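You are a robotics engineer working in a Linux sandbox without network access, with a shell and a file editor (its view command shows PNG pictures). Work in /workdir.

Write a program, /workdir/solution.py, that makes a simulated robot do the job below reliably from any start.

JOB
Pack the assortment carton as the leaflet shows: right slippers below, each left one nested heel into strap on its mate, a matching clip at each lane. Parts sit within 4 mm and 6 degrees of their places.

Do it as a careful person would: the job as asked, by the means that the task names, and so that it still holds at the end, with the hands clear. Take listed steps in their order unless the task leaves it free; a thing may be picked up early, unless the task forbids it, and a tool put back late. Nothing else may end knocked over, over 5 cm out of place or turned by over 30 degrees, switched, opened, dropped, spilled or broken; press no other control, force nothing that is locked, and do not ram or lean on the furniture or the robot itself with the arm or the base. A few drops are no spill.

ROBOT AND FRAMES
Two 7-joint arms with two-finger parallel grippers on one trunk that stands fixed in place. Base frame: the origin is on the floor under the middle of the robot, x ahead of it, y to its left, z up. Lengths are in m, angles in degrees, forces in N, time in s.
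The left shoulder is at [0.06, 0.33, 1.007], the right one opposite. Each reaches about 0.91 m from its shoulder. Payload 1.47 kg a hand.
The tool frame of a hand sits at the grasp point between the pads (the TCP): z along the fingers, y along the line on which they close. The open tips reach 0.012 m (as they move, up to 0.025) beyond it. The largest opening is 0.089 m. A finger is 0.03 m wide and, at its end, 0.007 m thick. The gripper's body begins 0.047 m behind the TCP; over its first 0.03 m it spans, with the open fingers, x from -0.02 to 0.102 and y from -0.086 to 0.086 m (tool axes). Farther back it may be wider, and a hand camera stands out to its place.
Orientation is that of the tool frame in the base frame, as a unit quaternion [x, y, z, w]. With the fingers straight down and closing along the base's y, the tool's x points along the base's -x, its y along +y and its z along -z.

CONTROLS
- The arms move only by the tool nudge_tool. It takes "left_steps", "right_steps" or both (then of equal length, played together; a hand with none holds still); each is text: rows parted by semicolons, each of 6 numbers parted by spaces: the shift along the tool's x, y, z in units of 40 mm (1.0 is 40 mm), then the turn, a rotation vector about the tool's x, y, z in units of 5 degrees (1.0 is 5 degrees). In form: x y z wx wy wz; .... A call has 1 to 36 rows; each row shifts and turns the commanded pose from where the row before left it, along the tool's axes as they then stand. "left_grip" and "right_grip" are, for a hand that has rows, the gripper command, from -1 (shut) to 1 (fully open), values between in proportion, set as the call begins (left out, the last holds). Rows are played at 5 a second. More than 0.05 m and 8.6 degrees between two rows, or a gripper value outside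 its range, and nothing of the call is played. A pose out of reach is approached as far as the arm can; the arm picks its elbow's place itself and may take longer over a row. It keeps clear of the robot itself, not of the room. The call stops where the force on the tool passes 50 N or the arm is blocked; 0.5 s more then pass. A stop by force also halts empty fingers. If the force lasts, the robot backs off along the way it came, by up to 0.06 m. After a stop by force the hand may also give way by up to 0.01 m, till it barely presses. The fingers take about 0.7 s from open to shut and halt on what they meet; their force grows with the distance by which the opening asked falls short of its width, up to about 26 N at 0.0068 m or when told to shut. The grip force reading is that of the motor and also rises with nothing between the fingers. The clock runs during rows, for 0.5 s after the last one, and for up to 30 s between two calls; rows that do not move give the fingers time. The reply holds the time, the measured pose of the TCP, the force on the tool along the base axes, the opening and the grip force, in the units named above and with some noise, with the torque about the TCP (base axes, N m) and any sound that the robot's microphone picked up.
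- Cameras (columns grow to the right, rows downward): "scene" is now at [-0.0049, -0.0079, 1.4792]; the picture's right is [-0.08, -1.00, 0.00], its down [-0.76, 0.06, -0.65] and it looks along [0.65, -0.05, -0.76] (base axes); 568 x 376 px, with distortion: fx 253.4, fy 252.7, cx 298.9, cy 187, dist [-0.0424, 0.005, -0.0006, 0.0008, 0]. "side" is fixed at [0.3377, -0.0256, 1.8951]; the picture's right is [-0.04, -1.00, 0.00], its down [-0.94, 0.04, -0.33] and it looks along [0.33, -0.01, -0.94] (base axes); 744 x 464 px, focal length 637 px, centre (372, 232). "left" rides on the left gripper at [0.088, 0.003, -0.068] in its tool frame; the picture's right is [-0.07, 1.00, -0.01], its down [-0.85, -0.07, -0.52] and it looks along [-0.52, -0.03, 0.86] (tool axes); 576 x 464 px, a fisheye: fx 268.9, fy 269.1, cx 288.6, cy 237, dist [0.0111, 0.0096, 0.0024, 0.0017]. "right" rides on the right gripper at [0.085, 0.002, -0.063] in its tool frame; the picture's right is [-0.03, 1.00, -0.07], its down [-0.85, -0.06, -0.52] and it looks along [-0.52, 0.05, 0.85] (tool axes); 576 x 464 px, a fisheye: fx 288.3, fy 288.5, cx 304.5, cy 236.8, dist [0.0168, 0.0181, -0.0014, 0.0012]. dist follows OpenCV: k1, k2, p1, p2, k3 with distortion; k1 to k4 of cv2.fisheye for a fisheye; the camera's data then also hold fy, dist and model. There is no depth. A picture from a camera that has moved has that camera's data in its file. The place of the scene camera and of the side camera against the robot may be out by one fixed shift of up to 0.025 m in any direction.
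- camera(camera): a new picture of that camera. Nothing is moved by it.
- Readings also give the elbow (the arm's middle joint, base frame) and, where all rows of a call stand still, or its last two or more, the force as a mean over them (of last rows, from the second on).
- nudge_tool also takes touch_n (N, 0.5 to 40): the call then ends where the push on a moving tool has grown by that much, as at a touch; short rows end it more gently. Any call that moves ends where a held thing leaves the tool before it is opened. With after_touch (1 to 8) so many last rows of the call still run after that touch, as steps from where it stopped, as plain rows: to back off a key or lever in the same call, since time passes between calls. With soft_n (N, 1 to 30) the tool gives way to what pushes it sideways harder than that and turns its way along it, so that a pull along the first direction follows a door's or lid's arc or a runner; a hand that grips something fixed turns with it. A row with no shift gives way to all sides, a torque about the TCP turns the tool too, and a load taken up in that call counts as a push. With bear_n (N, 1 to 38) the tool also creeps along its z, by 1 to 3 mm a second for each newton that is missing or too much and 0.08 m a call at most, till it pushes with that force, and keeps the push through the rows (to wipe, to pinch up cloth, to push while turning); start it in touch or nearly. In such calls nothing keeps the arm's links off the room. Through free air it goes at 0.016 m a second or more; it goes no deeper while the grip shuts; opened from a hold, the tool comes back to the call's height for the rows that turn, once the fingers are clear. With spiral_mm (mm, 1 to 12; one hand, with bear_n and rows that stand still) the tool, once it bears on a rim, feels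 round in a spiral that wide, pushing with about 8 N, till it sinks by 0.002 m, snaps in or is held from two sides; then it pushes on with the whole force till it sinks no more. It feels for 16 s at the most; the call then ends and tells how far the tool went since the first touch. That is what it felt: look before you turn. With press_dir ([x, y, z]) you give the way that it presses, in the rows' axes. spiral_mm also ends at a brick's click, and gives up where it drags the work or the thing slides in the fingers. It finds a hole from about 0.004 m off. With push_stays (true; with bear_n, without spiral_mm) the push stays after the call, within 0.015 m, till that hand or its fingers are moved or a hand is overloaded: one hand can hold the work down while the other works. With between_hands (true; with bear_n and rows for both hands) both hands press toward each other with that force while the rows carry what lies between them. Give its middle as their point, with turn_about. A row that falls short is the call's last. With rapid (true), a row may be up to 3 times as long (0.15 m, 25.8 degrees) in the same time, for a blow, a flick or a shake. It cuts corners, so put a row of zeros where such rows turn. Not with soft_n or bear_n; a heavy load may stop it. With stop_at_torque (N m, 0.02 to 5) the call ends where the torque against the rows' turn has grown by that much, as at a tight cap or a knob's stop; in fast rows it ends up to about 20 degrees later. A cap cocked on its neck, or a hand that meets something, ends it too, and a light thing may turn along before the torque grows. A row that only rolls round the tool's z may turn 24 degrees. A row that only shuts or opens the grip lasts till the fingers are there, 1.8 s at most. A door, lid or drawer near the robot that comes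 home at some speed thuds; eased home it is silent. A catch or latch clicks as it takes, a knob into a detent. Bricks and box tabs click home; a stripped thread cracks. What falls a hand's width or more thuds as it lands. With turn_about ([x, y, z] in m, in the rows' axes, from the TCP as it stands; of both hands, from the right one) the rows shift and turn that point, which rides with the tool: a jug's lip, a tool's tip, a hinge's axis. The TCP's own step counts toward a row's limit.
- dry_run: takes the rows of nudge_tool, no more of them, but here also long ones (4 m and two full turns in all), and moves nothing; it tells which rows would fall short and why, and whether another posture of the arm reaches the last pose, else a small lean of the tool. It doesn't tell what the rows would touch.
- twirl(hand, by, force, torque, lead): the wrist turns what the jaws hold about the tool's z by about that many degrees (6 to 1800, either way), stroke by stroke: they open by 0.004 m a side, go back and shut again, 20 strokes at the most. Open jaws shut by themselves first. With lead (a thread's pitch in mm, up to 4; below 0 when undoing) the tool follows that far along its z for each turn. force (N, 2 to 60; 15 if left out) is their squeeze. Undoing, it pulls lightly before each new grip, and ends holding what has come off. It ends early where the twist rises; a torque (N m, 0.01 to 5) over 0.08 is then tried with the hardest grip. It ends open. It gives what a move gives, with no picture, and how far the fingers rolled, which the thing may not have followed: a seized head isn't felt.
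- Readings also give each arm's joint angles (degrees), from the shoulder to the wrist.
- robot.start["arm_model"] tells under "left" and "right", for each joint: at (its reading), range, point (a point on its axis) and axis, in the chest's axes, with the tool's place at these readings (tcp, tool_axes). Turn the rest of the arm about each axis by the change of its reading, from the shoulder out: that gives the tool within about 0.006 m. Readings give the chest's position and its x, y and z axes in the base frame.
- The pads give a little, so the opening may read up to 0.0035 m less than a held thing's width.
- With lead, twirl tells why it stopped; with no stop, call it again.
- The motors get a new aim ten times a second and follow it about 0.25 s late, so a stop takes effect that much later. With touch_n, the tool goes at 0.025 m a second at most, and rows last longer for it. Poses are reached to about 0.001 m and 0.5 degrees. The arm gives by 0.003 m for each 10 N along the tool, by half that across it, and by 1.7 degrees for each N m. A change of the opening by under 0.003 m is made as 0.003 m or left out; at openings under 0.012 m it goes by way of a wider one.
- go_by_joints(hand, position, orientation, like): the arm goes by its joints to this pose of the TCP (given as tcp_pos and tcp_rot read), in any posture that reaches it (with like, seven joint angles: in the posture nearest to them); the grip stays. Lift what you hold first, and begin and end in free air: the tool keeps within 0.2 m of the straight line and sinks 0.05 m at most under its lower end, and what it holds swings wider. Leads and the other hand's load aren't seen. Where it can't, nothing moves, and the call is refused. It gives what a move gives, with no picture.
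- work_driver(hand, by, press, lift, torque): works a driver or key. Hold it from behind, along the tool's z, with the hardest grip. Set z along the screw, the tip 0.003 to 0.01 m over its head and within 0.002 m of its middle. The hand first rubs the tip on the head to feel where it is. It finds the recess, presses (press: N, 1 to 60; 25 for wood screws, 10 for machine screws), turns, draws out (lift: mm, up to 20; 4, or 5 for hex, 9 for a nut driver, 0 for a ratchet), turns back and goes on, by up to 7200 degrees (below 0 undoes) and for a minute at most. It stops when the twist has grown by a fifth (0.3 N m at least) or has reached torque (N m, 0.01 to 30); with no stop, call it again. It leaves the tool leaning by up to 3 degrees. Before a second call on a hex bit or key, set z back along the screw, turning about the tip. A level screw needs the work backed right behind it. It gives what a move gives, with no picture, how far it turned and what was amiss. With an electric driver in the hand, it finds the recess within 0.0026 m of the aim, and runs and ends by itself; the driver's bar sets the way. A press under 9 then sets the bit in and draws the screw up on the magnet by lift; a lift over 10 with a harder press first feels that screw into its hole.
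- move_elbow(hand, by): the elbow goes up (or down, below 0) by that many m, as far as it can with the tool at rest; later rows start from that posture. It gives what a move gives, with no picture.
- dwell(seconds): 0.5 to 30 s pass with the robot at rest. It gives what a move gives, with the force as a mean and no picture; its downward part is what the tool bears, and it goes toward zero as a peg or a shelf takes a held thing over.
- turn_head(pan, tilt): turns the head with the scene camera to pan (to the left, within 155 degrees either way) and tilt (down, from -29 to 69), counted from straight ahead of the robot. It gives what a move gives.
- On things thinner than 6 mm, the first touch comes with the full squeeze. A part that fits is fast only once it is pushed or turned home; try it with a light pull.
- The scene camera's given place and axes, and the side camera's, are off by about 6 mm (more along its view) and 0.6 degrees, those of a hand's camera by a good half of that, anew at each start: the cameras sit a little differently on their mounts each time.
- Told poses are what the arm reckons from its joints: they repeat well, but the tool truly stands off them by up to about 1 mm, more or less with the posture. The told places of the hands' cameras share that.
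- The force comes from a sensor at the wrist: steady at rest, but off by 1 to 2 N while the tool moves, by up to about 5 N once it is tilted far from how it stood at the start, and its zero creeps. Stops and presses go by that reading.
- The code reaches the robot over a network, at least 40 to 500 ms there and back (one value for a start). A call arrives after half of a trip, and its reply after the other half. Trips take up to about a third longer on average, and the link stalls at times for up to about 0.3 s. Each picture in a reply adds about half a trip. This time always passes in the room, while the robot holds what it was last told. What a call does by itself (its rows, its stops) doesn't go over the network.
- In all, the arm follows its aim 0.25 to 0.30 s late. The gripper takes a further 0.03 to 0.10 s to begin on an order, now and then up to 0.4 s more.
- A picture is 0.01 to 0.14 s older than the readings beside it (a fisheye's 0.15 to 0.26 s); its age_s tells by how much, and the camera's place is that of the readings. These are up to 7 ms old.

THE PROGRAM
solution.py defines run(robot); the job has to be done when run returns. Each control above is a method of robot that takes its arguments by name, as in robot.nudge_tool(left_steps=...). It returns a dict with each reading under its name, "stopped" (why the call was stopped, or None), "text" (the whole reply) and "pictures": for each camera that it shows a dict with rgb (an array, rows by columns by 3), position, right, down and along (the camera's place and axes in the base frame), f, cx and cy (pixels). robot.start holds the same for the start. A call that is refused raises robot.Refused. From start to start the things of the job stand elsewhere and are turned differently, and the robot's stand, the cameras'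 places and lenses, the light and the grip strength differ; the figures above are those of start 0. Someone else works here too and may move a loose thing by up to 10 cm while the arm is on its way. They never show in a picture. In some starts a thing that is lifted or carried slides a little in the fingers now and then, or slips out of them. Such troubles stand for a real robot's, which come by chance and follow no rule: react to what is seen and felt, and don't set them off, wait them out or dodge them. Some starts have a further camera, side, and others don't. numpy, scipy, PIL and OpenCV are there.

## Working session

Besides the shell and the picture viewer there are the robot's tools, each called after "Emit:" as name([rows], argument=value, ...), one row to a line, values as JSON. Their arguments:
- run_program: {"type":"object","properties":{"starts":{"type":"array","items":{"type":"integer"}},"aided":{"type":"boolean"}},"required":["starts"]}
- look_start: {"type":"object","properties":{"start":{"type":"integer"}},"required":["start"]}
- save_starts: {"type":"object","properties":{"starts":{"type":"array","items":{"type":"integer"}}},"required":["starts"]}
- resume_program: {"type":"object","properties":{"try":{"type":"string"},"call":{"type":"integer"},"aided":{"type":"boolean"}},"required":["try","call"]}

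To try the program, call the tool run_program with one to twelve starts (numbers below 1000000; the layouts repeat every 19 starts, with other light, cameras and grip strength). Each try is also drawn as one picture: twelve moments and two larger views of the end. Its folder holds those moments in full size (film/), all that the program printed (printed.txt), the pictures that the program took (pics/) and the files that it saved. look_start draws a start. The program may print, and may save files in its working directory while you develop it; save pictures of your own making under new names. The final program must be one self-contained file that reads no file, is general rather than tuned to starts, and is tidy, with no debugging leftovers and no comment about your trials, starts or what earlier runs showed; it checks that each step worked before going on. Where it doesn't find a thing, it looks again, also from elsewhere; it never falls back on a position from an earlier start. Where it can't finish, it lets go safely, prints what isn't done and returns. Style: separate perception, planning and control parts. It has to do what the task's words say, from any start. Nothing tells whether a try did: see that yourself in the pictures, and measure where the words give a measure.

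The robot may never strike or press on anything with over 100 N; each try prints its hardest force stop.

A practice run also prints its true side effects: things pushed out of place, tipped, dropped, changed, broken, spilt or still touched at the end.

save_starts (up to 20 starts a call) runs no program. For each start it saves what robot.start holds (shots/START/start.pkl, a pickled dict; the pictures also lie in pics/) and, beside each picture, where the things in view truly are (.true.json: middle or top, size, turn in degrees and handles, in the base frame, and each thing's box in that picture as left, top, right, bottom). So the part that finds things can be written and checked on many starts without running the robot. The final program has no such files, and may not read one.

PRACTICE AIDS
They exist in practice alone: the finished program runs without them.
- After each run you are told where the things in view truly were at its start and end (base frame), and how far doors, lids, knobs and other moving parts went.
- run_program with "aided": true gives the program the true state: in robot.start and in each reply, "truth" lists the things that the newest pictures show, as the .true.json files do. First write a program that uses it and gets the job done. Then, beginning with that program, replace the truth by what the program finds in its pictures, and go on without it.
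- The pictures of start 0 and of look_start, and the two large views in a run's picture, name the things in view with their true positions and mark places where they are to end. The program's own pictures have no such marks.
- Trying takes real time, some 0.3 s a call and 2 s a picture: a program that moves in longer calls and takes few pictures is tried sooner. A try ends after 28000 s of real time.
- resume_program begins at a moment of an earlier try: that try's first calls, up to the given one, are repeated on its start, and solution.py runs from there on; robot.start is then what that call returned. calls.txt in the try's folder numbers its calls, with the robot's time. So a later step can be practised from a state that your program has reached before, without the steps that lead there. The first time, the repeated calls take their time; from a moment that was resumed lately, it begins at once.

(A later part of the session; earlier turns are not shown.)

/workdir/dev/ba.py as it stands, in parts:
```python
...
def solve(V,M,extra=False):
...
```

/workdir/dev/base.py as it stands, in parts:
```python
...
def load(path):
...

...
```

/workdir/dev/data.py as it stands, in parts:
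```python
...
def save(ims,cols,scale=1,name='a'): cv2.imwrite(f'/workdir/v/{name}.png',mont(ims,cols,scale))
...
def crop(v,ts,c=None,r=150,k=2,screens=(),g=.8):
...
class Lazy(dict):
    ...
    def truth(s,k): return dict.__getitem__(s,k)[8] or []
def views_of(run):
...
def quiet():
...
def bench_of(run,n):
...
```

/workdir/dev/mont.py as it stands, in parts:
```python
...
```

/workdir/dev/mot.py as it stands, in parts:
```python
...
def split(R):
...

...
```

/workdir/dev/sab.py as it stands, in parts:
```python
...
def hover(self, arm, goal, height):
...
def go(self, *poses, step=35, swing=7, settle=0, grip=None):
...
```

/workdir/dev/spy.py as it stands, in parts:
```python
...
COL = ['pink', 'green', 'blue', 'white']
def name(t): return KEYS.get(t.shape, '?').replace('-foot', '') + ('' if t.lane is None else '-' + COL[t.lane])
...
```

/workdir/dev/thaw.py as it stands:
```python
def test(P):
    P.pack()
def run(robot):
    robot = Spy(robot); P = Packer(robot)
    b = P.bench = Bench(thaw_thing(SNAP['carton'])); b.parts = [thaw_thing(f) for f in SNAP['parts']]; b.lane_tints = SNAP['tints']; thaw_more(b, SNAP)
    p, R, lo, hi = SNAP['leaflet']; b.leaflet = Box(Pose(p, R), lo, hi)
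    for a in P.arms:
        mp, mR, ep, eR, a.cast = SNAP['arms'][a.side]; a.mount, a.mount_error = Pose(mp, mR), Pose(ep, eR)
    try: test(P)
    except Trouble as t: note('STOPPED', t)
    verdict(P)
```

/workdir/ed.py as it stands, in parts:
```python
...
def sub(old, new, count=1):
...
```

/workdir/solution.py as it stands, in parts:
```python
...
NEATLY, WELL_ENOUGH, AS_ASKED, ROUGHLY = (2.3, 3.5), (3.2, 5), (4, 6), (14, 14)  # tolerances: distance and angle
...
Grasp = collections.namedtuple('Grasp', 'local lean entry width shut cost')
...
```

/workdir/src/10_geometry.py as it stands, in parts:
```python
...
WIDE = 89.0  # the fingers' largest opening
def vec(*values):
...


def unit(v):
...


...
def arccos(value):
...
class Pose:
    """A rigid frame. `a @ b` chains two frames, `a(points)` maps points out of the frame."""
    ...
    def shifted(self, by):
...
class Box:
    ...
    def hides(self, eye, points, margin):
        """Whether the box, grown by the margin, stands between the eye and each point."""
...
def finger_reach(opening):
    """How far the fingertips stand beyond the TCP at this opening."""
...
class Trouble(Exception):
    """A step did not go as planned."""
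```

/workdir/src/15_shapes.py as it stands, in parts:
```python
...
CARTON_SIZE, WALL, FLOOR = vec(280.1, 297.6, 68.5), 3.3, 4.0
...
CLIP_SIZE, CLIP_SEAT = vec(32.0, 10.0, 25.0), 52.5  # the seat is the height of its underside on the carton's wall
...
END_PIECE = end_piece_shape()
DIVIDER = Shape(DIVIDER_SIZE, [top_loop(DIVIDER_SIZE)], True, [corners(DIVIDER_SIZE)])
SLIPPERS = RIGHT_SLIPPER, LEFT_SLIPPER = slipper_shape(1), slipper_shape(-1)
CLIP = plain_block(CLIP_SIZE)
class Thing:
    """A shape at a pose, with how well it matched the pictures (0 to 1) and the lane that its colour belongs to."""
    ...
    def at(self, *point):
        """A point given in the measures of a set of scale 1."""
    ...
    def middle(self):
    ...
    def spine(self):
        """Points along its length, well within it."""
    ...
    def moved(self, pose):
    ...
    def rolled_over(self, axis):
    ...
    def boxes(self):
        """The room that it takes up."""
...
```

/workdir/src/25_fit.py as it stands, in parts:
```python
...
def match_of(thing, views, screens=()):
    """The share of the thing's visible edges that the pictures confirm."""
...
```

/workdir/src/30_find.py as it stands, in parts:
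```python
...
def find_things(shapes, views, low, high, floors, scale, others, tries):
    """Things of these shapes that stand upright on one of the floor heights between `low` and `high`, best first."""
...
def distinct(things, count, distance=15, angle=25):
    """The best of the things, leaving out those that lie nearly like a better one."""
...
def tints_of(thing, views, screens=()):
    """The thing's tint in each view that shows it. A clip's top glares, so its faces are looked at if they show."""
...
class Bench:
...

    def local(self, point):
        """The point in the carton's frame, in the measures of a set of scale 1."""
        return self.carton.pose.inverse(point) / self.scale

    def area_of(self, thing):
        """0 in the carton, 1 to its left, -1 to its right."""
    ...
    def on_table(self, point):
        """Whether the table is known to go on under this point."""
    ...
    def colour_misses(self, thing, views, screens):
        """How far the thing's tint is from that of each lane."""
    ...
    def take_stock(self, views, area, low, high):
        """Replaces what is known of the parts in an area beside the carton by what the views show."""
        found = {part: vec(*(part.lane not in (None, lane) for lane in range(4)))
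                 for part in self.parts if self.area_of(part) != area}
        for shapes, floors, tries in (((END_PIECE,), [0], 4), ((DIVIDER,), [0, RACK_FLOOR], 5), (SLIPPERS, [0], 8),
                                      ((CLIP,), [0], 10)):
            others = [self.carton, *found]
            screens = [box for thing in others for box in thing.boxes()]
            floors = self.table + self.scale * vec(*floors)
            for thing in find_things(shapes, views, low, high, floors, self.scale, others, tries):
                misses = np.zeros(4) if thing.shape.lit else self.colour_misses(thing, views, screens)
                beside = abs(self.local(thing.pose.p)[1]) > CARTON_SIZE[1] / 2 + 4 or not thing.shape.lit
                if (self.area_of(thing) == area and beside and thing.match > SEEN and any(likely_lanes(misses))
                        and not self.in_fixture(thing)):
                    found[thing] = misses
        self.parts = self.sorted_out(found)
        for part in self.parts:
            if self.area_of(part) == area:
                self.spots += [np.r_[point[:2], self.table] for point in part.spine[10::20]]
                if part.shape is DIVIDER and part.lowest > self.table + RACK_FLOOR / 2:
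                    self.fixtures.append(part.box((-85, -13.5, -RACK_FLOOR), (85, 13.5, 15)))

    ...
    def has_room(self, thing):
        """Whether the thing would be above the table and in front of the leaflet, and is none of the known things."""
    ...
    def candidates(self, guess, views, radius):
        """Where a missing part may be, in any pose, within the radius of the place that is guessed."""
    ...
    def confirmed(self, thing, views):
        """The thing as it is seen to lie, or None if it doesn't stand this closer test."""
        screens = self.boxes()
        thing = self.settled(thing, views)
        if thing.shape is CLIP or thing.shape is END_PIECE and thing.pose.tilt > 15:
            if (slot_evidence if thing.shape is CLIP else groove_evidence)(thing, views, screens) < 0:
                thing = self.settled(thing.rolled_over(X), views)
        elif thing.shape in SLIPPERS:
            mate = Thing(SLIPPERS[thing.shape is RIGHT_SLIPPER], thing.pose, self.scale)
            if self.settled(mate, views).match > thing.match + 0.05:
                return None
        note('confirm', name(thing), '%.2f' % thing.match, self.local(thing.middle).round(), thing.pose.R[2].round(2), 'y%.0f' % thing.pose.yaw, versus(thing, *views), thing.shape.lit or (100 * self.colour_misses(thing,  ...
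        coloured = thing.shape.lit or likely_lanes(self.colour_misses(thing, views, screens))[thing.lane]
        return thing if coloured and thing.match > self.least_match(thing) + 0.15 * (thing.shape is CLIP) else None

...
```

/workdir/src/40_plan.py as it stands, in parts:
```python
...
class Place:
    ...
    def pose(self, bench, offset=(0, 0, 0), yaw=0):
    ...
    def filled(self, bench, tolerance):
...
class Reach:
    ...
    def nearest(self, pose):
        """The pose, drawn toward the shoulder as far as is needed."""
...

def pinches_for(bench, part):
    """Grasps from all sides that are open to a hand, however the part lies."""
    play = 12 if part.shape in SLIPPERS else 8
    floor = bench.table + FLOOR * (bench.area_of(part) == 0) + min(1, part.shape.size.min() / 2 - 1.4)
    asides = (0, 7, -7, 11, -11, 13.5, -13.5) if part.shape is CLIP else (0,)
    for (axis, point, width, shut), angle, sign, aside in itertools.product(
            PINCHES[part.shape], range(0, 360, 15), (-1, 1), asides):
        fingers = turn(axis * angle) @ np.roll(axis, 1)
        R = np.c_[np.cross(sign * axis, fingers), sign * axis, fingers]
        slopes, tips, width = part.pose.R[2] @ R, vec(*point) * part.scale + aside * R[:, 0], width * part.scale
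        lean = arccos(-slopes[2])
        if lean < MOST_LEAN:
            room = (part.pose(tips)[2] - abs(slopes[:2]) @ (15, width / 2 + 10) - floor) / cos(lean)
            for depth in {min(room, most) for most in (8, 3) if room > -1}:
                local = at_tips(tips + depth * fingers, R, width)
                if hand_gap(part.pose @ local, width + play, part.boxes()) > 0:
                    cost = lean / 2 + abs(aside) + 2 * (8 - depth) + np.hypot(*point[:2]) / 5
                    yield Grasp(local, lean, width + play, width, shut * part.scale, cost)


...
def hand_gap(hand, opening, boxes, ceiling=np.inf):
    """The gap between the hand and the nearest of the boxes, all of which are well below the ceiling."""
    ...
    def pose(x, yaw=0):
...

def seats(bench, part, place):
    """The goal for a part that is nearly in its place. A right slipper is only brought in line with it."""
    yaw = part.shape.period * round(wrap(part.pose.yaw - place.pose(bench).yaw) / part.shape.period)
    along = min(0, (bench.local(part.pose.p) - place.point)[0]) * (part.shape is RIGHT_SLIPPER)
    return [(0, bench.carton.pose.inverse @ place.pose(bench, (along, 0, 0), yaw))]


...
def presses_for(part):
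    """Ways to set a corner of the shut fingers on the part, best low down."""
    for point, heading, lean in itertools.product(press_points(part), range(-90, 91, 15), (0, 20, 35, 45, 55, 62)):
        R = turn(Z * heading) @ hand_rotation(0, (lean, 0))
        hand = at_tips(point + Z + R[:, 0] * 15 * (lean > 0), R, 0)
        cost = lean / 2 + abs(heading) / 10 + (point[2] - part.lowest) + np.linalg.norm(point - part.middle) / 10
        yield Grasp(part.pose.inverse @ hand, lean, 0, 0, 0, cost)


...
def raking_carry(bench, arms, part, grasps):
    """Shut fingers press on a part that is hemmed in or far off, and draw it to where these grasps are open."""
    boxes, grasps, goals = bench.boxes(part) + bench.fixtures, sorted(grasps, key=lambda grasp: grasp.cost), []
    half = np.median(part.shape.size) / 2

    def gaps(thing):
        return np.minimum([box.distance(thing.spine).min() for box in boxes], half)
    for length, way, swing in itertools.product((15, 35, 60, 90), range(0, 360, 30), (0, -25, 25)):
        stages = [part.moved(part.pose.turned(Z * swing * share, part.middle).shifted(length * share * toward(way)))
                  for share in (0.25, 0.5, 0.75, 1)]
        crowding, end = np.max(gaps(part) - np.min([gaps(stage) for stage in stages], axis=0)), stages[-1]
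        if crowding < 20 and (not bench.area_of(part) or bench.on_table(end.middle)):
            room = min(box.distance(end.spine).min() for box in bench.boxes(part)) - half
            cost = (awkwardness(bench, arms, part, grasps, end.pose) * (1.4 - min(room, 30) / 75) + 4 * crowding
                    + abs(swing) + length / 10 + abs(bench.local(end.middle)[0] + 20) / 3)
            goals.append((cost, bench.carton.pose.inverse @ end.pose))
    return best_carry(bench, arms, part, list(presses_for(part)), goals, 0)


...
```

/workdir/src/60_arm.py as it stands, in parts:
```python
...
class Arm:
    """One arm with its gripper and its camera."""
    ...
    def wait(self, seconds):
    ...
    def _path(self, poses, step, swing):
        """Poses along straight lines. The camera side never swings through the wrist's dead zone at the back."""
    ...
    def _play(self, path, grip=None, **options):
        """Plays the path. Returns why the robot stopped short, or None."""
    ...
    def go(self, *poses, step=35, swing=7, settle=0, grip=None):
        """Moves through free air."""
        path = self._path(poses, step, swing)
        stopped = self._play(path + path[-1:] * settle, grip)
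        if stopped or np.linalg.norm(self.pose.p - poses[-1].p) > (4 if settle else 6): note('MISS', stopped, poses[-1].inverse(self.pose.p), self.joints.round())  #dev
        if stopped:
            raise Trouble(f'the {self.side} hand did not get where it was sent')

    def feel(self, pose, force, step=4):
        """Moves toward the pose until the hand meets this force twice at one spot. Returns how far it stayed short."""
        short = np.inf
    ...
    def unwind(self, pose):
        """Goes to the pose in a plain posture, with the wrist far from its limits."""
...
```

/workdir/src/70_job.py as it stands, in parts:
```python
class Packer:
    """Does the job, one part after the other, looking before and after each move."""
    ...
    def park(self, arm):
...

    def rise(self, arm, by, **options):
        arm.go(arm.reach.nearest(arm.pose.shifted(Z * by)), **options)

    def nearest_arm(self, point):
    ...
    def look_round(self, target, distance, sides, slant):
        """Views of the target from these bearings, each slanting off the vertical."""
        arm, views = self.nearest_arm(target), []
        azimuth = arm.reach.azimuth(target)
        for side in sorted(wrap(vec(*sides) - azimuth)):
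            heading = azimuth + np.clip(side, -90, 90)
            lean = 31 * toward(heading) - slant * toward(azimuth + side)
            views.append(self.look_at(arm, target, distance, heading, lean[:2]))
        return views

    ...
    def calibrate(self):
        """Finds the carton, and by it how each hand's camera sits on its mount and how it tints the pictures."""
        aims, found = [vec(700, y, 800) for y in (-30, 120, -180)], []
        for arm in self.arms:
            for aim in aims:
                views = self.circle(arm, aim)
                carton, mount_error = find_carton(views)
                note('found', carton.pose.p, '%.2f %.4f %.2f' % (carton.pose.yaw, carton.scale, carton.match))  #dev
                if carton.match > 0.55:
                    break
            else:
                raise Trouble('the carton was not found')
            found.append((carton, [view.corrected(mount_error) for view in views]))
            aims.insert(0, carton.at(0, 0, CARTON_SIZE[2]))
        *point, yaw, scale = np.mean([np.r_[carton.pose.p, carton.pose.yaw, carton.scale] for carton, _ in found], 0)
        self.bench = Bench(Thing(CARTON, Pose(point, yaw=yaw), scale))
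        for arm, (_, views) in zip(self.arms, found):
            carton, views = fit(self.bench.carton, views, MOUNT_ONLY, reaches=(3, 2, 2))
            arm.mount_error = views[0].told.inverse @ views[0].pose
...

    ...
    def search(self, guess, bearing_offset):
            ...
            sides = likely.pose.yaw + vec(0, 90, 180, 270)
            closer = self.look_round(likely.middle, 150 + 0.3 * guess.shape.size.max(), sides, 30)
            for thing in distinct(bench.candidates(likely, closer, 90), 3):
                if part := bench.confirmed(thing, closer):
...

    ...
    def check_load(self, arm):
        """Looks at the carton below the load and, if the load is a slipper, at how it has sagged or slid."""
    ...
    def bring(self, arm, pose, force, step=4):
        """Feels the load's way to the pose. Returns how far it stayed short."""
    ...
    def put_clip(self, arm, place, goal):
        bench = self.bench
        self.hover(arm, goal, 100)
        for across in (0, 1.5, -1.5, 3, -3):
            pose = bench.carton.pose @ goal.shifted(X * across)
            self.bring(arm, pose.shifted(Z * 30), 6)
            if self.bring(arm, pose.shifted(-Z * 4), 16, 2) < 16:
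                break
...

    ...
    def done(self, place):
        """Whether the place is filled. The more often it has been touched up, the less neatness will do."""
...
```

```bash
cd /workdir; grep -n "clip-blue" runs/027_start115/log.txt | head; cat > dev/t18.py <<'E'
"""clip searches on recorded runs: each 'cands clip' step again, with confirmation for the closer ones"""
from data import *
import re
_note=note
for d in sorted(glob.glob('/workdir/runs/'+sys.argv[1])):
    run=d.split('/')[-1]; V=None; last=0; seen=collections.Counter(); snap=0
    for l in open(d+'/log.txt'):
        m=re.match(r'(\d+)\|\d+ (== (.*)|cands (clip\S+))',l)
        if m and m[3]: last=snap=int(m[1])
        elif m:
            V=V or views_of(run); n=int(m[1]); ks=[k for k in sorted(V) if last<k<=n]; last=n; b=bench_of(run,snap)
            g=next((p for p in b.missing if name(p)==m[4]),None)
            if not g or len(ks) not in (3,4): continue
            T=[t for k in ks for t in V.truth(k) if 'clip' in t['name'] and COL[g.lane] in t['name']]
            if not T: continue
            vs=[V[k] for k in ks]; c=vec(*T[0]['centre'])*1e3
            E=np.array([v.pose.p for v in vs]); R=np.array([v.pose.R@unit(vec(0,-.1,1)) for v in vs]); A=np.eye(3)-R[:,:,None]*R[:,None]
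            spot=np.linalg.solve(A.sum(0),np.einsum('vij,vj->i',A,E))
            if np.linalg.norm((spot-c)[:2])>(150 if len(ks)==3 else 40): continue
            key=(m[4],len(ks),tuple(np.round(c,-1))); seen[key]+=1
            if seen[key]>2: continue
            quiet(); g=g.moved(g.pose.shifted(spot-g.middle))
            C=distinct(b.candidates(g,vs,190),3,50,180) if len(ks)==3 else distinct(b.candidates(g,vs,90),3)
            print(run[:3],run[9:],n,name(g),len(ks),b.local(c).round(),'t%d'%T[0]['tilt'],*['%.2f/%d'%(t.match,np.linalg.norm(c-t.middle)) for t in C],flush=True)
            if len(ks)==4:
                note=_note
                for t in C:
                    r=b.confirmed(t,vs)
                    if r: print('      ==> tilt %.0f'%r.pose.tilt); break
E
cd dev; (OMP_NUM_THREADS=1 python t18.py '031_start12[4-8]' > /tmp/s1.txt 2>&1 &) ; OMP_NUM_THREADS=1 timeout 500 python t18.py '031_start1[23][904]' > /tmp/s2.txt 2>&1; sleep 20; cat /tmp/s1.txt /tmp/s2.txt | cut -c1-200
```

```text
13:   clip-blue 0.69 [796. -249. 735.] T[-77.7 25.2 0.6] y25.5 t0
265:   clip-blue [343. -159.1 -51.2] d381.6 a64.8 BAD
031 125 611 clip-pink 3 [-108.  -49.   16.] t180 0.49/4 0.44/137 0.39/54
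031 125 620 clip-pink 4 [-108.  -49.   16.] t180 0.45/72 0.39/0
      ==> tilt 180
031 125 626 clip-pink 3 [-108.  -49.   16.] t180 0.50/9 0.42/145 0.38/71
031 125 809 clip-pink 4 [-108.  -49.   16.] t180 0.44/5 0.39/96
031 125 962 clip-blue 3 [-138.  -35.   66.] t0 0.84/1 0.36/133
031 125 968 clip-blue 3 [-138.  -35.   66.] t0 0.79/0 0.47/86 0.44/178
031 126 652 clip-green 3 [ -99. -316.   13.] t0 0.78/1 0.35/60
031 126 660 clip-green 4 [ -99. -316.   13.] t0 0.78/1 0.78/1 0.75/1
      ==> tilt 0
031 129 749 clip-pink 3 [-138.  111.   66.] t0 0.70/1 0.41/123 0.34/161
031 129 763 clip-pink 3 [-138.  111.   66.] t0 0.83/1 0.45/125 0.40/195
031 129 771 clip-pink 4 [-138.  111.   66.] t0 0.68/1
      ==> tilt 180
031 129 1024 clip-green 3 [-102.  -38.   42.] t117 0.76/162 0.65/1 0.36/123
031 129 1033 clip-green 4 [-102.  -38.   42.] t117 0.67/0
      ==> tilt 117
031 129 1039 clip-green 3 [-102.  -38.   42.] t117 0.70/0 0.44/136
031 129 1047 clip-green 4 [-102.  -38.   42.] t117 0.66/1 0.39/50
      ==> tilt 117
031 130 1015 clip-pink 3 [  28. -281.   13.] t0 0.75/190
031 130 1029 clip-pink 3 [  28. -281.   13.] t0 0.44/11
031 130 1120 clip-blue 3 [-109.  -47.   36.] t82 0.62/5 0.46/157 0.44/64
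031 130 1128 clip-blue 4 [-109.  -47.   36.] t82 0.34/7
031 130 1134 clip-blue 3 [-109.  -47.   36.] t82 0.44/151 0.41/92 0.41/14
031 130 1142 clip-blue 4 [-109.  -47.   36.] t82 0.35/9
031 134 717 clip-pink 3 [-108. -135.   20.] t90 0.44/24
031 134 725 clip-pink 4 [-108. -135.   20.] t90 0.37/85 0.36/1
      ==> tilt 90
031 134 731 clip-pink 3 [-108. -135.   20.] t90 0.42/88 0.39/152 0.36/163
031 134 872 clip-green 3 [  19. -310.   13.] t0 0.75/1 0.49/130
031 134 880 clip-green 4 [  19. -310.   13.] t0 0.80/1 0.78/1 0.60/6
      ==> tilt 0
031 134 914 clip-blue 3 [-94. -21.  48.] t164 0.45/3 0.45/132
031 134 922 clip-blue 4 [-94. -21.  48.] t164 0.53/0 0.43/3
      ==> tilt 164
031 134 929 clip-blue 3 [-94. -21.  48.] t164 0.55/0 0.44/91 0.41/142
031 134 937 clip-blue 4 [-94. -21.  48.] t164 0.54/0 0.44/4 0.44/5
      ==> tilt 164
031 134 1856 clip-pink 4 [-108. -135.   21.] t90 0.79/58 0.39/96
      ==> tilt 180
031 134 2202 clip-blue 3 [-97. -24.  45.] t167 0.81/96 0.47/3 0.40/153
031 134 2210 clip-blue 4 [-97. -24.  45.] t167 0.55/2
      ==> tilt 171
031 134 2217 clip-blue 3 [-97. -24.  45.] t167 0.80/96 0.49/2 0.44/97
031 134 2225 clip-blue 4 [-97. -24.  45.] t167 0.69/3 0.42/87
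      ==> tilt 169
```

```bash
cd /workdir; sed -n 8,18p runs/027_start115/log.txt; cd dev; python - <<'E'
from data import *
run='027_start115'; V=views_of(run); b=bench_of(run,70)
import re
ns=[int(m) for m in re.findall(r'(\d+)\|\d+ survey',open(f'/workdir/runs/{run}/log.txt').read())]
ks=[k for k in sorted(V) if k<=ns[0]][-4:]
for t in V.truth(ks[0]): 
    if 'clip' in t['name']: print(t['name'],t['centre'],t.get('size'))
vs=[V[k] for k in ks]; middle=b.carton.pose.p
print(b.lane_tints)
for th in find_things((CLIP,),vs,(middle[0]-240,middle[1]-620),(middle[0]+320,middle[1]-120),[b.table],b.scale,[b.carton]+[p for p in b.parts if p.shape is not CLIP],10):
    print(th.pose.p.round(),round(th.match,2),np.round(100*b.colour_misses(th,vs,b.carton.boxes())),np.round(100*np.array(tints_of(th,vs))).tolist())
save([crop(v,[],vec(760,-260,745),110,2) for v in vs],4)
E
```

```text
   clip-green 0.80 [680. -374. 735.] T[0.3 1.3 0.6] y0.2 t0
   clip-pink 0.78 [617. -370. 735.] T[0.5 0.9 0.6] y-0.8 t0
   right-pink 0.75 [794. -507. 735.] T[0.2 -1.1 0.2] y0.6 t0
   clip-white 0.74 [550. -337. 735.] -
   left-green 0.70 [682. -479. 735.] T[-0.6 -1.2 0.2] y-0.3 t0
   clip-blue 0.69 [796. -249. 735.] T[-77.7 25.2 0.6] y25.5 t0
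   left-blue 0.67 [604. -472. 735.] T[1. -0.3 0.2] y-0.1 t0
   left-white 0.62 [521. -451. 735.] T[-0.5 -1.4 0.2] y-0.2 t0
55|106 survey 1
   left-pink 0.83 [773. 314. 735.] T[0.4 -0.6 0.2] y0.3 t0
   divider 0.83 [747. 161. 740.] T[0.2 0.3 0.6] y-0.4 t0
pink size clip [0.616, -0.371, 0.748] [0.032, 0.01, 0.024]
green size clip [0.679, -0.375, 0.748] [0.032, 0.01, 0.024]
blue size clip [0.871, -0.282, 0.748] [0.032, 0.01, 0.024]
[[-0.   0.3]
 [-0.3  0.2]
 [-0.4  0.5]
 [-0.2  0.3]]
[ 680. -374.  735.] 0.78 [41.  6. 33. 23.] [[-35.0, 14.0], [-38.0, 11.0]]
[ 617. -370.  735.] 0.77 [12. 46. 50. 31.] [[10.0, 36.0]]
[ 550. -337.  735.] 0.73 [18. 20. 25.  3.] [[-19.0, 31.0]]
[ 871. -282.  735.] 0.64 [57. 46. 17. 43.] [[-51.0, 59.0], [-49.0, 58.0]]
[ 685. -366.  735.] 0.45 [34.  6. 35. 18.] [[-25.0, 17.0], [-31.0, 8.0]]
[1003. -219.  735.] 0.42 [17. 18. 34.  7.] [[-15.0, 23.0]]
[ 617. -380.  735.] 0.39 [31. 34. 14. 22.] [[-26.0, 50.0]]
[ 798. -239.  735.] 0.39 [25. 10. 28.  7.] [[-49.0, 39.0], [-5.0, 6.0], [-5.0, 6.0], [-42.0, 43.0]]
[ 558. -487.  735.] 0.36 [35. 33. 10. 24.] [[-31.0, 47.0], [-29.0, 50.0], [-29.0, 50.0]]
[ 796. -249.  735.] 0.33 [28. 32. 56. 30.] [[-0.0, 1.0], [-3.0, 4.0], [-3.0, 4.0], [-3.0, 3.0]]
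```

View /workdir/v/a.png

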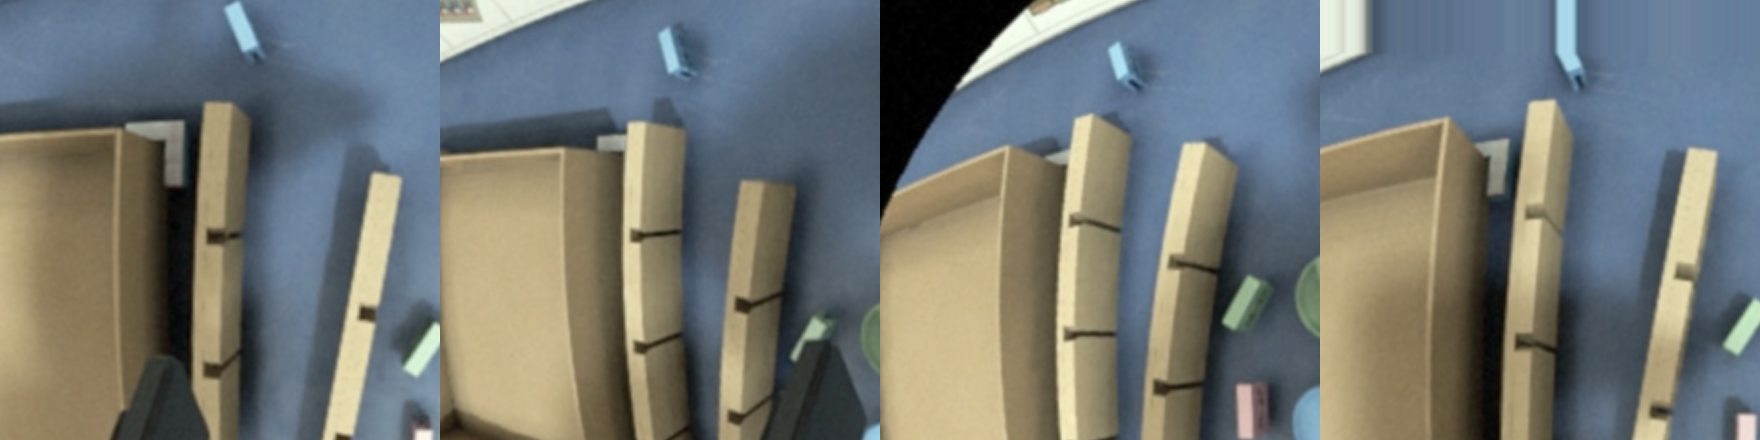

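```bash
cd /workdir/dev; python - <<'E'
from data import *
run='027_start115'; V=views_of(run); b=bench_of(run,70)
import re
print([(name(p),p.pose.p.round()) for p in b.parts if p.shape is END_PIECE])
ns=[int(m) for m in re.findall(r'(\d+)\|\d+ survey',open(f'/workdir/runs/{run}/log.txt').read())]
ks=[k for k in sorted(V) if k<=ns[0]][-4:]
vs=[V[k] for k in ks]; middle=b.carton.pose.p
b.parts=[]; b.spots=[]; b.fixtures=b.fixtures[:8]
b.take_stock(vs,-1,(middle[0]-240,middle[1]-620),(middle[0]+320,middle[1]-120))
for p in b.parts: print(name(p),p.pose.p.round(),round(p.match,2),p.shape.lit or np.round(100*b.colour_misses(p,vs,b.boxes(p))))
c=[p for p in b.parts if p.shape is CLIP and p.lane==2][0]
save([crop(v,[c]+[p for p in b.parts if p.shape is END_PIECE],c.middle,60,3,b.boxes(c)) for v in vs],4)
E
```

```text
[('piece', array([ 638., -323.,  735.]))]
piece [ 680. -255.  735.] 0.87 True
piece [ 638. -323.  735.] 0.84 True
right-pink [ 794. -507.  735.] 0.73 [ 6. 40. 47. 25.]
left-green [ 682. -479.  735.] 0.7 [39.  6. 36. 22.]
left-blue [ 604. -472.  735.] 0.65 [47. 31.  6. 30.]
left-white [ 521. -451.  735.] 0.6 [16. 20. 29.  4.]
clip-green [ 680. -374.  735.] 0.78 [41.  6. 33. 23.]
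clip-pink [ 617. -370.  735.] 0.77 [12. 46. 50. 31.]
clip-white [ 550. -337.  735.] 0.73 [18. 20. 25.  3.]
clip-blue [ 796. -250.  735.] 0.68 [54. 35. 14. 37.]
```

View /workdir/v/a.png

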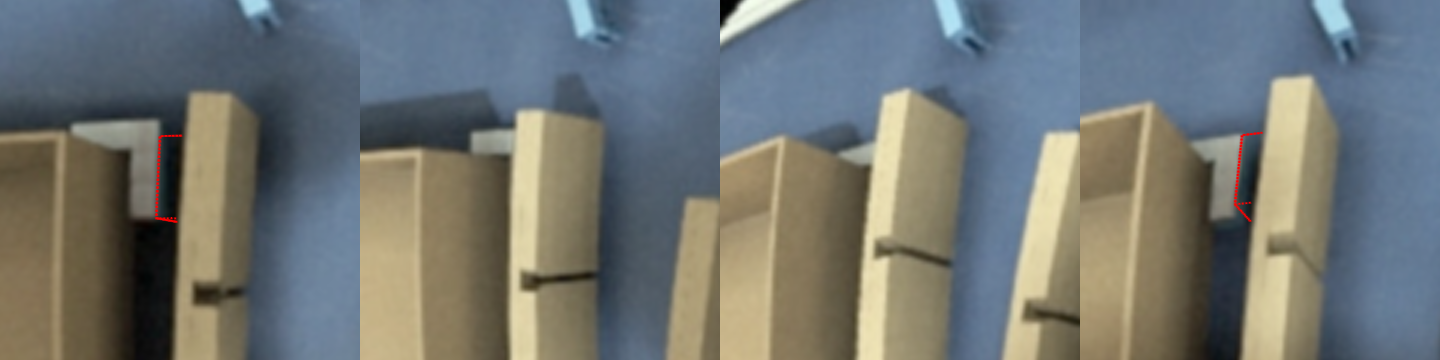

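```bash
cd /workdir; python - <<'E'
import sys; sys.path.insert(0,'/workdir')
from ed import *
sub("""                    found[thing] = misses
""","""                    thing.match = (thing.match + match_of(thing, views)) / 2  # what is mostly hidden counts less
                    found[thing] = misses
""")
sub("""        if thing.shape is CLIP or thing.shape is END_PIECE and thing.pose.tilt > 15:
            if (slot_evidence if thing.shape is CLIP else groove_evidence)(thing, views, screens) < 0:
""","""        if thing.shape is CLIP or thing.shape is END_PIECE and thing.pose.tilt > 15:
            evidence = (slot_evidence if thing.shape is CLIP else groove_evidence)(thing, views, screens)
            if evidence < 0 and self.has_room(thing.rolled_over(X)):
""")
# pinches must not take a wall along
sub('''def pinches_for(bench, part):
    """Grasps from all sides that are open to a hand, however the part lies."""
''','''def between_tips(hand, opening, boxes):
    """Whether one of the boxes stands between the fingertips."""
    left, right = hand([[(x, side * opening / 2, finger_reach(opening)) for x in (-15, 15)] for side in (-1, 1)])
    return any(box.hides(corner, right, 0).any() for box in boxes for corner in left)


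def pinches_for(bench, part):
    """Grasps from all sides that are open to a hand, however the part lies."""
    walls = [box for thing in [bench.carton] + bench.parts if thing.shape.lit and thing is not part
             for box in thing.boxes()]
''')
sub("""                if hand_gap(part.pose @ local, width + play, part.boxes()) > 0:
""","""                hand = part.pose @ local
                if hand_gap(hand, width + play, part.boxes()) > 0 and not between_tips(hand, width + play, walls):
""")
sub('''def seats(bench, part, place):
''','''def clip_route(bench, clip, goal):
    """A clip goes round the carton and low along the top of its wall, so that it can't fall in among the slippers."""
    side, height = bench.area_of(clip), bench.table + goal.p[2] + CLIP_SIZE[2] + 7
    corner = Pose((goal.p[0], side * (CARTON_SIZE[1] * bench.scale / 2 + 12), 0), goal.R)
    route = [clip.pose] + [bench.carton.pose @ pose for pose in [corner] * abs(side) + [goal]]
    return [pose.shifted(Z * (height - pose.p[2])) for pose in route]


def seats(bench, part, place):
''')
sub("""        self.hover(arm, goal, 100)
        for across""","""        route = clip_route(bench, arm.load, goal)
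        arm.go(*(arm.reach.nearest(pose @ arm.held.inverse) for pose in route), step=22, settle=3)
        self.check_load(arm)
        for across""")
sub("""            self.bring(arm, pose.shifted(Z * 30), 6)
            if self.bring(arm, pose.shifted(-Z * 4), 16, 2) < 16:""","""            self.bring(arm, pose.shifted(Z * 26), 6)
            if self.bring(arm, pose.shifted(-Z * 4), 16, 2) < 16:""")
sub("""            closer = self.look_round(likely.middle, 150 + 0.3 * guess.shape.size.max(), sides, 30)
""","""            slant = 45 if guess.shape is CLIP and bench.area_of(likely) else 30
            closer = self.look_round(likely.middle, 150 + 0.3 * guess.shape.size.max(), sides, slant)
""")
sub("""        arm, views = self.nearest_arm(target), []
""","""        arm, views = self.nearest_arm(target), []
        self.straighten(arm)
""")
sub("""    def rise(self, arm, by, **options):
""","""    def straighten(self, arm):
        if arm.wound_up:
            with contextlib.suppress(Trouble):
                self.park(arm)
                arm.unwind(arm.rest)

    def rise(self, arm, by, **options):
""")
sub("""        for arm in self.arms:
            with contextlib.suppress(Trouble):
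                if arm.wound_up:
                    self.park(arm)
                    arm.unwind(arm.rest)
""","""        for arm in self.arms:
            self.straighten(arm)
""")
sub("""            raise Trouble(f'the {self.side} hand did not get where it was sent')
""","""            raise Trouble(f'the {self.side} hand did not get where it was sent')
        if settle and np.linalg.norm(self.pose.p - poses[-1].p) > 2:
            self.wait(0.5)
""")
E
grep -h "rake" -A6 runs/031_start1{25,29,30,34}/log.txt | cut -c1-150 | head -70
```

```text
284|608 carry right rake lean 45 w0 gcost 38 cost 174 [181. -425. 0.] -6 t0
286|617 track right-blue 0.81 [0. 0.5 0. ] t0 T[-0. -0.7 0.4] y0.7 t0
289|625 felt [7. -0.3 -6.6] [0.1 0.2 0.1] 1 True
291|632 == right slipper of lane 3
294|639 unwound [-0.1 0.3 0. ] [-20. 12. -1. 98. 0. 70. -1.]
300|652 cands right-blue
   0.78 [192. -433. 23.] t1 T[0.3 -0.7 0.1] y0.3 t0
--
209|458 carry left rake lean 20 w0 gcost 28 cost 148 [125. 344. -0.] -15 t0
211|466 track right-green 0.74 [0.4 -0.4 0. ] t0 T[-0.1 -0.8 0.3] y-0.0 t0
214|474 felt [4.1 0.5 -10.1] [0. 0. 0.1] 1 True
216|479 == right slipper of lane 2
222|495 track left-pink 0.77 [-0. 0.8 -0. ] t0 T[-0.3 -2.1 0.3] y0.0 t0
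222|495 cands right-green
   0.78 [154. 348. 22.] t1 T[-0.4 -0.5 0.7] y0.1 t0
--
230|530 carry left rake lean 45 w0 gcost 41 cost 178 [144. 362. -0.] -18 t0
232|560 track right-green 0.78 [0.5 -0.4 0. ] t0 T[-1.2 -0.6 0.7] y0.3 t0
235|568 felt [8.1 0.3 -7.5] [0.1 0.1 -0. ] 1 True
237|575 == right slipper of lane 2
243|591 cands right-green
   0.76 [160. 371. 23.] t1 T[-0.6 -1.1 0.4] y-0.0 t0
   0.53 [160. 370. -4.] t176 T[-1. -0.2 -26.3] y179.4 t0
--
2190|6733 carry right rake lean 0 w0 gcost 29 cost 151 [-100. -32. 35.] 78 t15
2192|6767 track clip-blue 0.74 [0.4 0.5 -0.2] t15 T[0.1 -0.3 0.6] y-0.1 t164
2196|6779 == clip of lane 3
2202|6792 cands clip-blue
   0.59 [-97. -25. 47.] t15 T[0.9 -0.5 -2.6] y0.9 t167
   0.44 [-96. -22. 47.] t24 T[1.8 -1.3 -1.9] y0.9 t167
   0.41 [-97. -20. 46.] t69X T[-0.5 0.4 -4. ] y-15.4 t167
--
2596|8113 carry left rake lean 62 w0 gcost 59 cost 325 [-116. -181. -13.] 180 t3
2598|8148 track clip-white 0.66 [-1.4 0.1 -0.1] t3 -
2603|8157 felt [27.3 0.1 -15.2] [-0.1 0. -0.2] 3 True
2604|8158 == clip of lane 4
2607|8166 unwound [-0.1 -0. -0.2] [-2. 12. -21. 99. 4. 69. -4.]
2613|8179 cands clip-white
   0.78 [-138. -107. 66.] t0X -
```

```bash
cd /workdir; python - <<'E'
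import sys; sys.path.insert(0,'/workdir')
from ed import *
sub("""    walls = [box for thing in [bench.carton] + bench.parts if thing.shape.lit and thing is not part
             for box in thing.boxes()]
    play = 12 if part.shape in SLIPPERS else 8
""","""    walls, play = bench.walls(part), 12 if part.shape in SLIPPERS else 8
""")
sub('''    def local(self, point):
''','''    def walls(self, *but):
        """The boxes of all that is made of card."""
        return self.boxes(*but, *(part for part in self.parts if not part.shape.lit))

    def local(self, point):
''')
sub("""        if crowding < 20 and (not bench.area_of(part) or bench.on_table(end.middle)):
""","""        walled = any(box.hides(part.spine[::15], end.spine[::15], -1).any() for box in bench.walls(part))
        if crowding < 20 and not walled and (bench.on_table(end.middle) if bench.area_of(end) else True):
""")
sub("(bench.on_table(end.middle) if bench.area_of(end) else True)","(not bench.area_of(end) or bench.on_table(end.middle))")
sub("""        yield Grasp(part.pose.inverse @ hand, lean, 0, 0, 0, cost)
""","""        cost += 5 * max(0, -4 - hand_gap(hand, 0, part.boxes()))
        yield Grasp(part.pose.inverse @ hand, lean, 0, 0, 0, cost)
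""")
E
cat > dev/sab.py <<'E'
# drops loads on purpose, to practise the recovery
RNG = None; CHANCE = {END_PIECE: 0, DIVIDER: 0, RIGHT_SLIPPER: 0, LEFT_SLIPPER: 0, CLIP: .45}
_go = Arm.go
def doomed(f):
    def wrapped(self, arm, *a):
        global RNG
        RNG = RNG or np.random.default_rng(int(abs(self.bench.carton.pose.p[1]) * 1e4) + STATE['n']); part = arm.load
        key = (name(part), sum(p.filled(self.bench, ROUGHLY) for p in self.places)); done = STATE.setdefault('dropped', set())
        arm.doom = RNG.random() if key not in done and RNG.random() < CHANCE.get(part.shape, 0) else None
        done.add(key)
        try: f(self, arm, *a)
        finally: arm.doom = None
    wrapped.__name__ = f.__name__
    return wrapped
def go(self, *poses, step=35, swing=7, settle=0, grip=None):
    if getattr(self, 'doom', None) is not None and self.load and (step != 12 or self.doom < .2):
        path = self._path(poses, step, swing); path += path[-1:] * settle
        k = int(len(path) * (self.doom / .2 if step == 12 else self.doom if step == 22 else (self.doom - .2) / .8)) + 1; self.doom = None
        self._play(path[:k]); note('SABOTAGE', name(self.load), self.load.middle.round())
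        self._play((path[k:] + path[-1:] * 3)[:3], min(WIDE, self.grasp.width + 20))
    _go(self, *poses, step=step, swing=swing, settle=settle, grip=grip)
Packer.hover, Packer.put_clip, Arm.go = doomed(Packer.hover), doomed(Packer.put_clip), go
_work_on = Packer.work_on
def work_on(self, place):
    if STATE['n'] > 1400: raise Trouble('practice cut short')
    _work_on(self, place)
Packer.work_on = work_on
E
./build dev; cd dev; python - <<'E'
from data import *
# slot votes on the recorded lying clips
import re
for run in ('031_start126','031_start134','031_start130','031_start127','031_start128','030_start120'):
    V=views_of(run); last=0
    for l in open(f'/workdir/runs/{run}/log.txt'):
        m=re.match(r'(\d+)\|\d+ confirm (clip\S+) (\S+) \[(.*?)\] \[(.*?)\] y(\S+) (.*)',l)
        if not m or float(m[3])<.6 or int(m[1])==last: continue
        n=last=int(m[1]); b=bench_of(run,n-1); p=vec(*map(float,m[4].split()))
        if abs(p[1])<160 and abs(p[0])<150: continue
        vs=[V[k] for k in [k for k in sorted(V) if k<=n][-4:]]
        g=Thing(CLIP,Pose(b.carton.at(*p)-Z*12),b.scale,lane=COL.index(m[2][5:]))
        D=sys.modules['data']; nt=D.note; quiet(); C=distinct(b.candidates(g,vs,90),3); D.note=nt
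        print(run,n,l.strip()[:140])
        if C: b.confirmed(C[0],vs)
E
```

```text
2335 solution.py
031_start126 660 660|1511 confirm clip-green 0.76 [-99. -315. 12.] [0. 0. 1.] y174 T[0.4 0.2 0.8] y0.1 t0 1
0|0 votes [0.51] [0.02, 0.02, 0.04, 0.01, 0.03]
0|0 confirm clip-green 0.73 [-99. -315. 12.] [0. 0. 1.] y174 T[0.4 0.2 0.4] y0.0 t0 [37. 3. 28. 18.]
031_start126 716 716|1658 confirm clip-white 0.81 [-75. -238. 5.] [0. -1. -0.] y31 - 3
0|0 votes [0.03] [0.11]
0|0 confirm clip-white 0.80 [-75. -238. 5.] [0. -1. -0.] y31 - [19. 17. 27. 2.]
031_start126 742 742|1744 confirm clip-white 0.79 [-40. -443. 5.] [-0. -1. -0.] y120 - 3
0|0 votes [0.16] [0.08]
0|0 confirm clip-white 0.79 [-40. -443. 5.] [-0. 1. -0.] y120 - [18. 17. 29. 4.]
031_start126 769 769|1823 confirm clip-white 0.80 [-39. -442. 5.] [-0. -1. 0.] y30 - 3
0|0 votes [0.12] []
0|0 confirm clip-white 0.79 [-39. -442. 5.] [-0. 1. -0.] y30 - [18. 17. 29. 4.]
031_start126 796 796|1906 confirm clip-white 0.75 [-40. -441. 12.] [0. 0. -1.] y-0 - 3
0|0 votes [0.06] [1.1, 1.08, 0.74, 1.16, 0.82]
0|0 confirm clip-white 0.76 [-40. -441. 12.] [-0. -0. -1.] y180 - [18. 20. 25. 3.]
031_start126 822 822|1991 confirm clip-white 0.83 [-39. -439. 5.] [0. 1. 0.] y-0 - 3
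0|0 votes [0.14] [0.02]
0|0 confirm clip-white 0.84 [-39. -439. 5.] [-0. 1. -0.] y180 - [18. 17. 29. 4.]
031_start126 850 850|2074 confirm clip-white 0.82 [-40. -443. 12.] [0. 0. 1.] y-180 - 3
0|0 votes [0.87] [0.05, 0.02, 0.01, 0.01, 0.01]
0|0 confirm clip-white 0.82 [-40. -443. 12.] [0. -0. 1.] y0 - [18. 20. 25. 3.]
031_start134 880 880|2318 confirm clip-green 0.75 [19. -310. 13.] [-0. -0. 1.] y140 T[-0. -0.4 0.6] y0.7 t0 1
0|0 votes [0.99, 0.6] [0.04, 0.03, 0.04, 0.03, 0.01, 0.02]
0|0 confirm clip-green 0.76 [19. -310. 12.] [-0. -0. 1.] y140 T[-0. -0.4 0.9] y0.8 t0 [40. 3. 33. 21.]
```

```bash
cd /workdir/dev; python - <<'E'
from data import *
run='031_start126'; V=views_of(run); ims=[]
for n,p in ((716,(-75,-238,5)),(742,(-40,-443,5)),(822,(-39,-439,5))):
    b=bench_of(run,n-1); vs=[V[k] for k in [k for k in sorted(V) if k<=n][-4:]]
    ims+=[crop(v,[],b.carton.at(*p),45,3) for v in vs]
    print([ (round(np.linalg.norm(v.pose.p-b.carton.at(*p))), round(arccos(unit(v.pose.p-b.carton.at(*p))[2]))) for v in vs])
save(ims,4)
E
```

```text
[(174, 25), (158, 22), (159, 22), (159, 23)]
[(159, 23), (159, 22), (159, 22), (159, 25)]
[(173, 27), (159, 22), (159, 22), (158, 22)]
```

View /workdir/v/a.png

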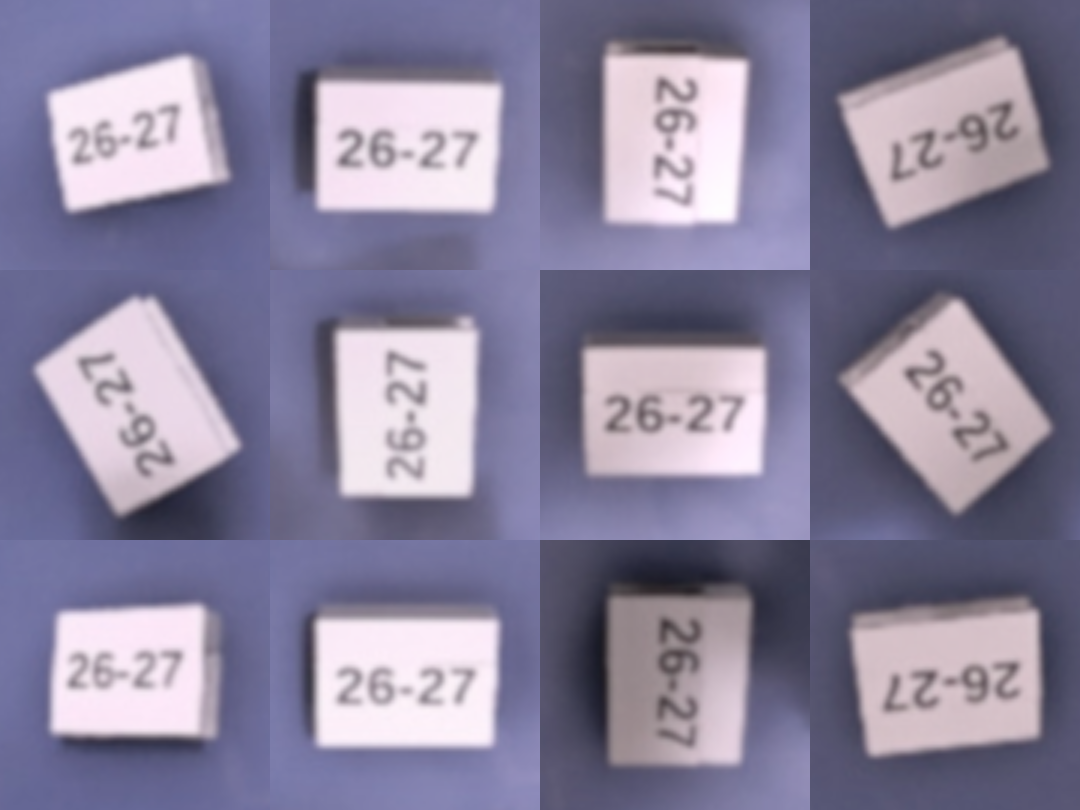

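```bash
cd /workdir; python - <<'E'
import sys; sys.path.insert(0,'/workdir')
from ed import *
sub("slant = 45 if guess.shape","slant = 55 if guess.shape")
E
cd dev; timeout 500 python fake.py 1 2 2>&1 | tail -45 | cut -c1-140; cd ..; ./build dev dev/sab.py; cp -r src old/src_v5
```

```text
1|0.983|rake l20 c152 at [ -0. -49.  15.] by [-35.   0.] yaw -45>-19 2s|T30/60|T0/18
2|1.028|piece l0 c172|rake l45 c143 at [  0. -18.  15.] by [-78. -45.] yaw -33>-33 2s|T40/48|T25/29
2362 solution.py
```

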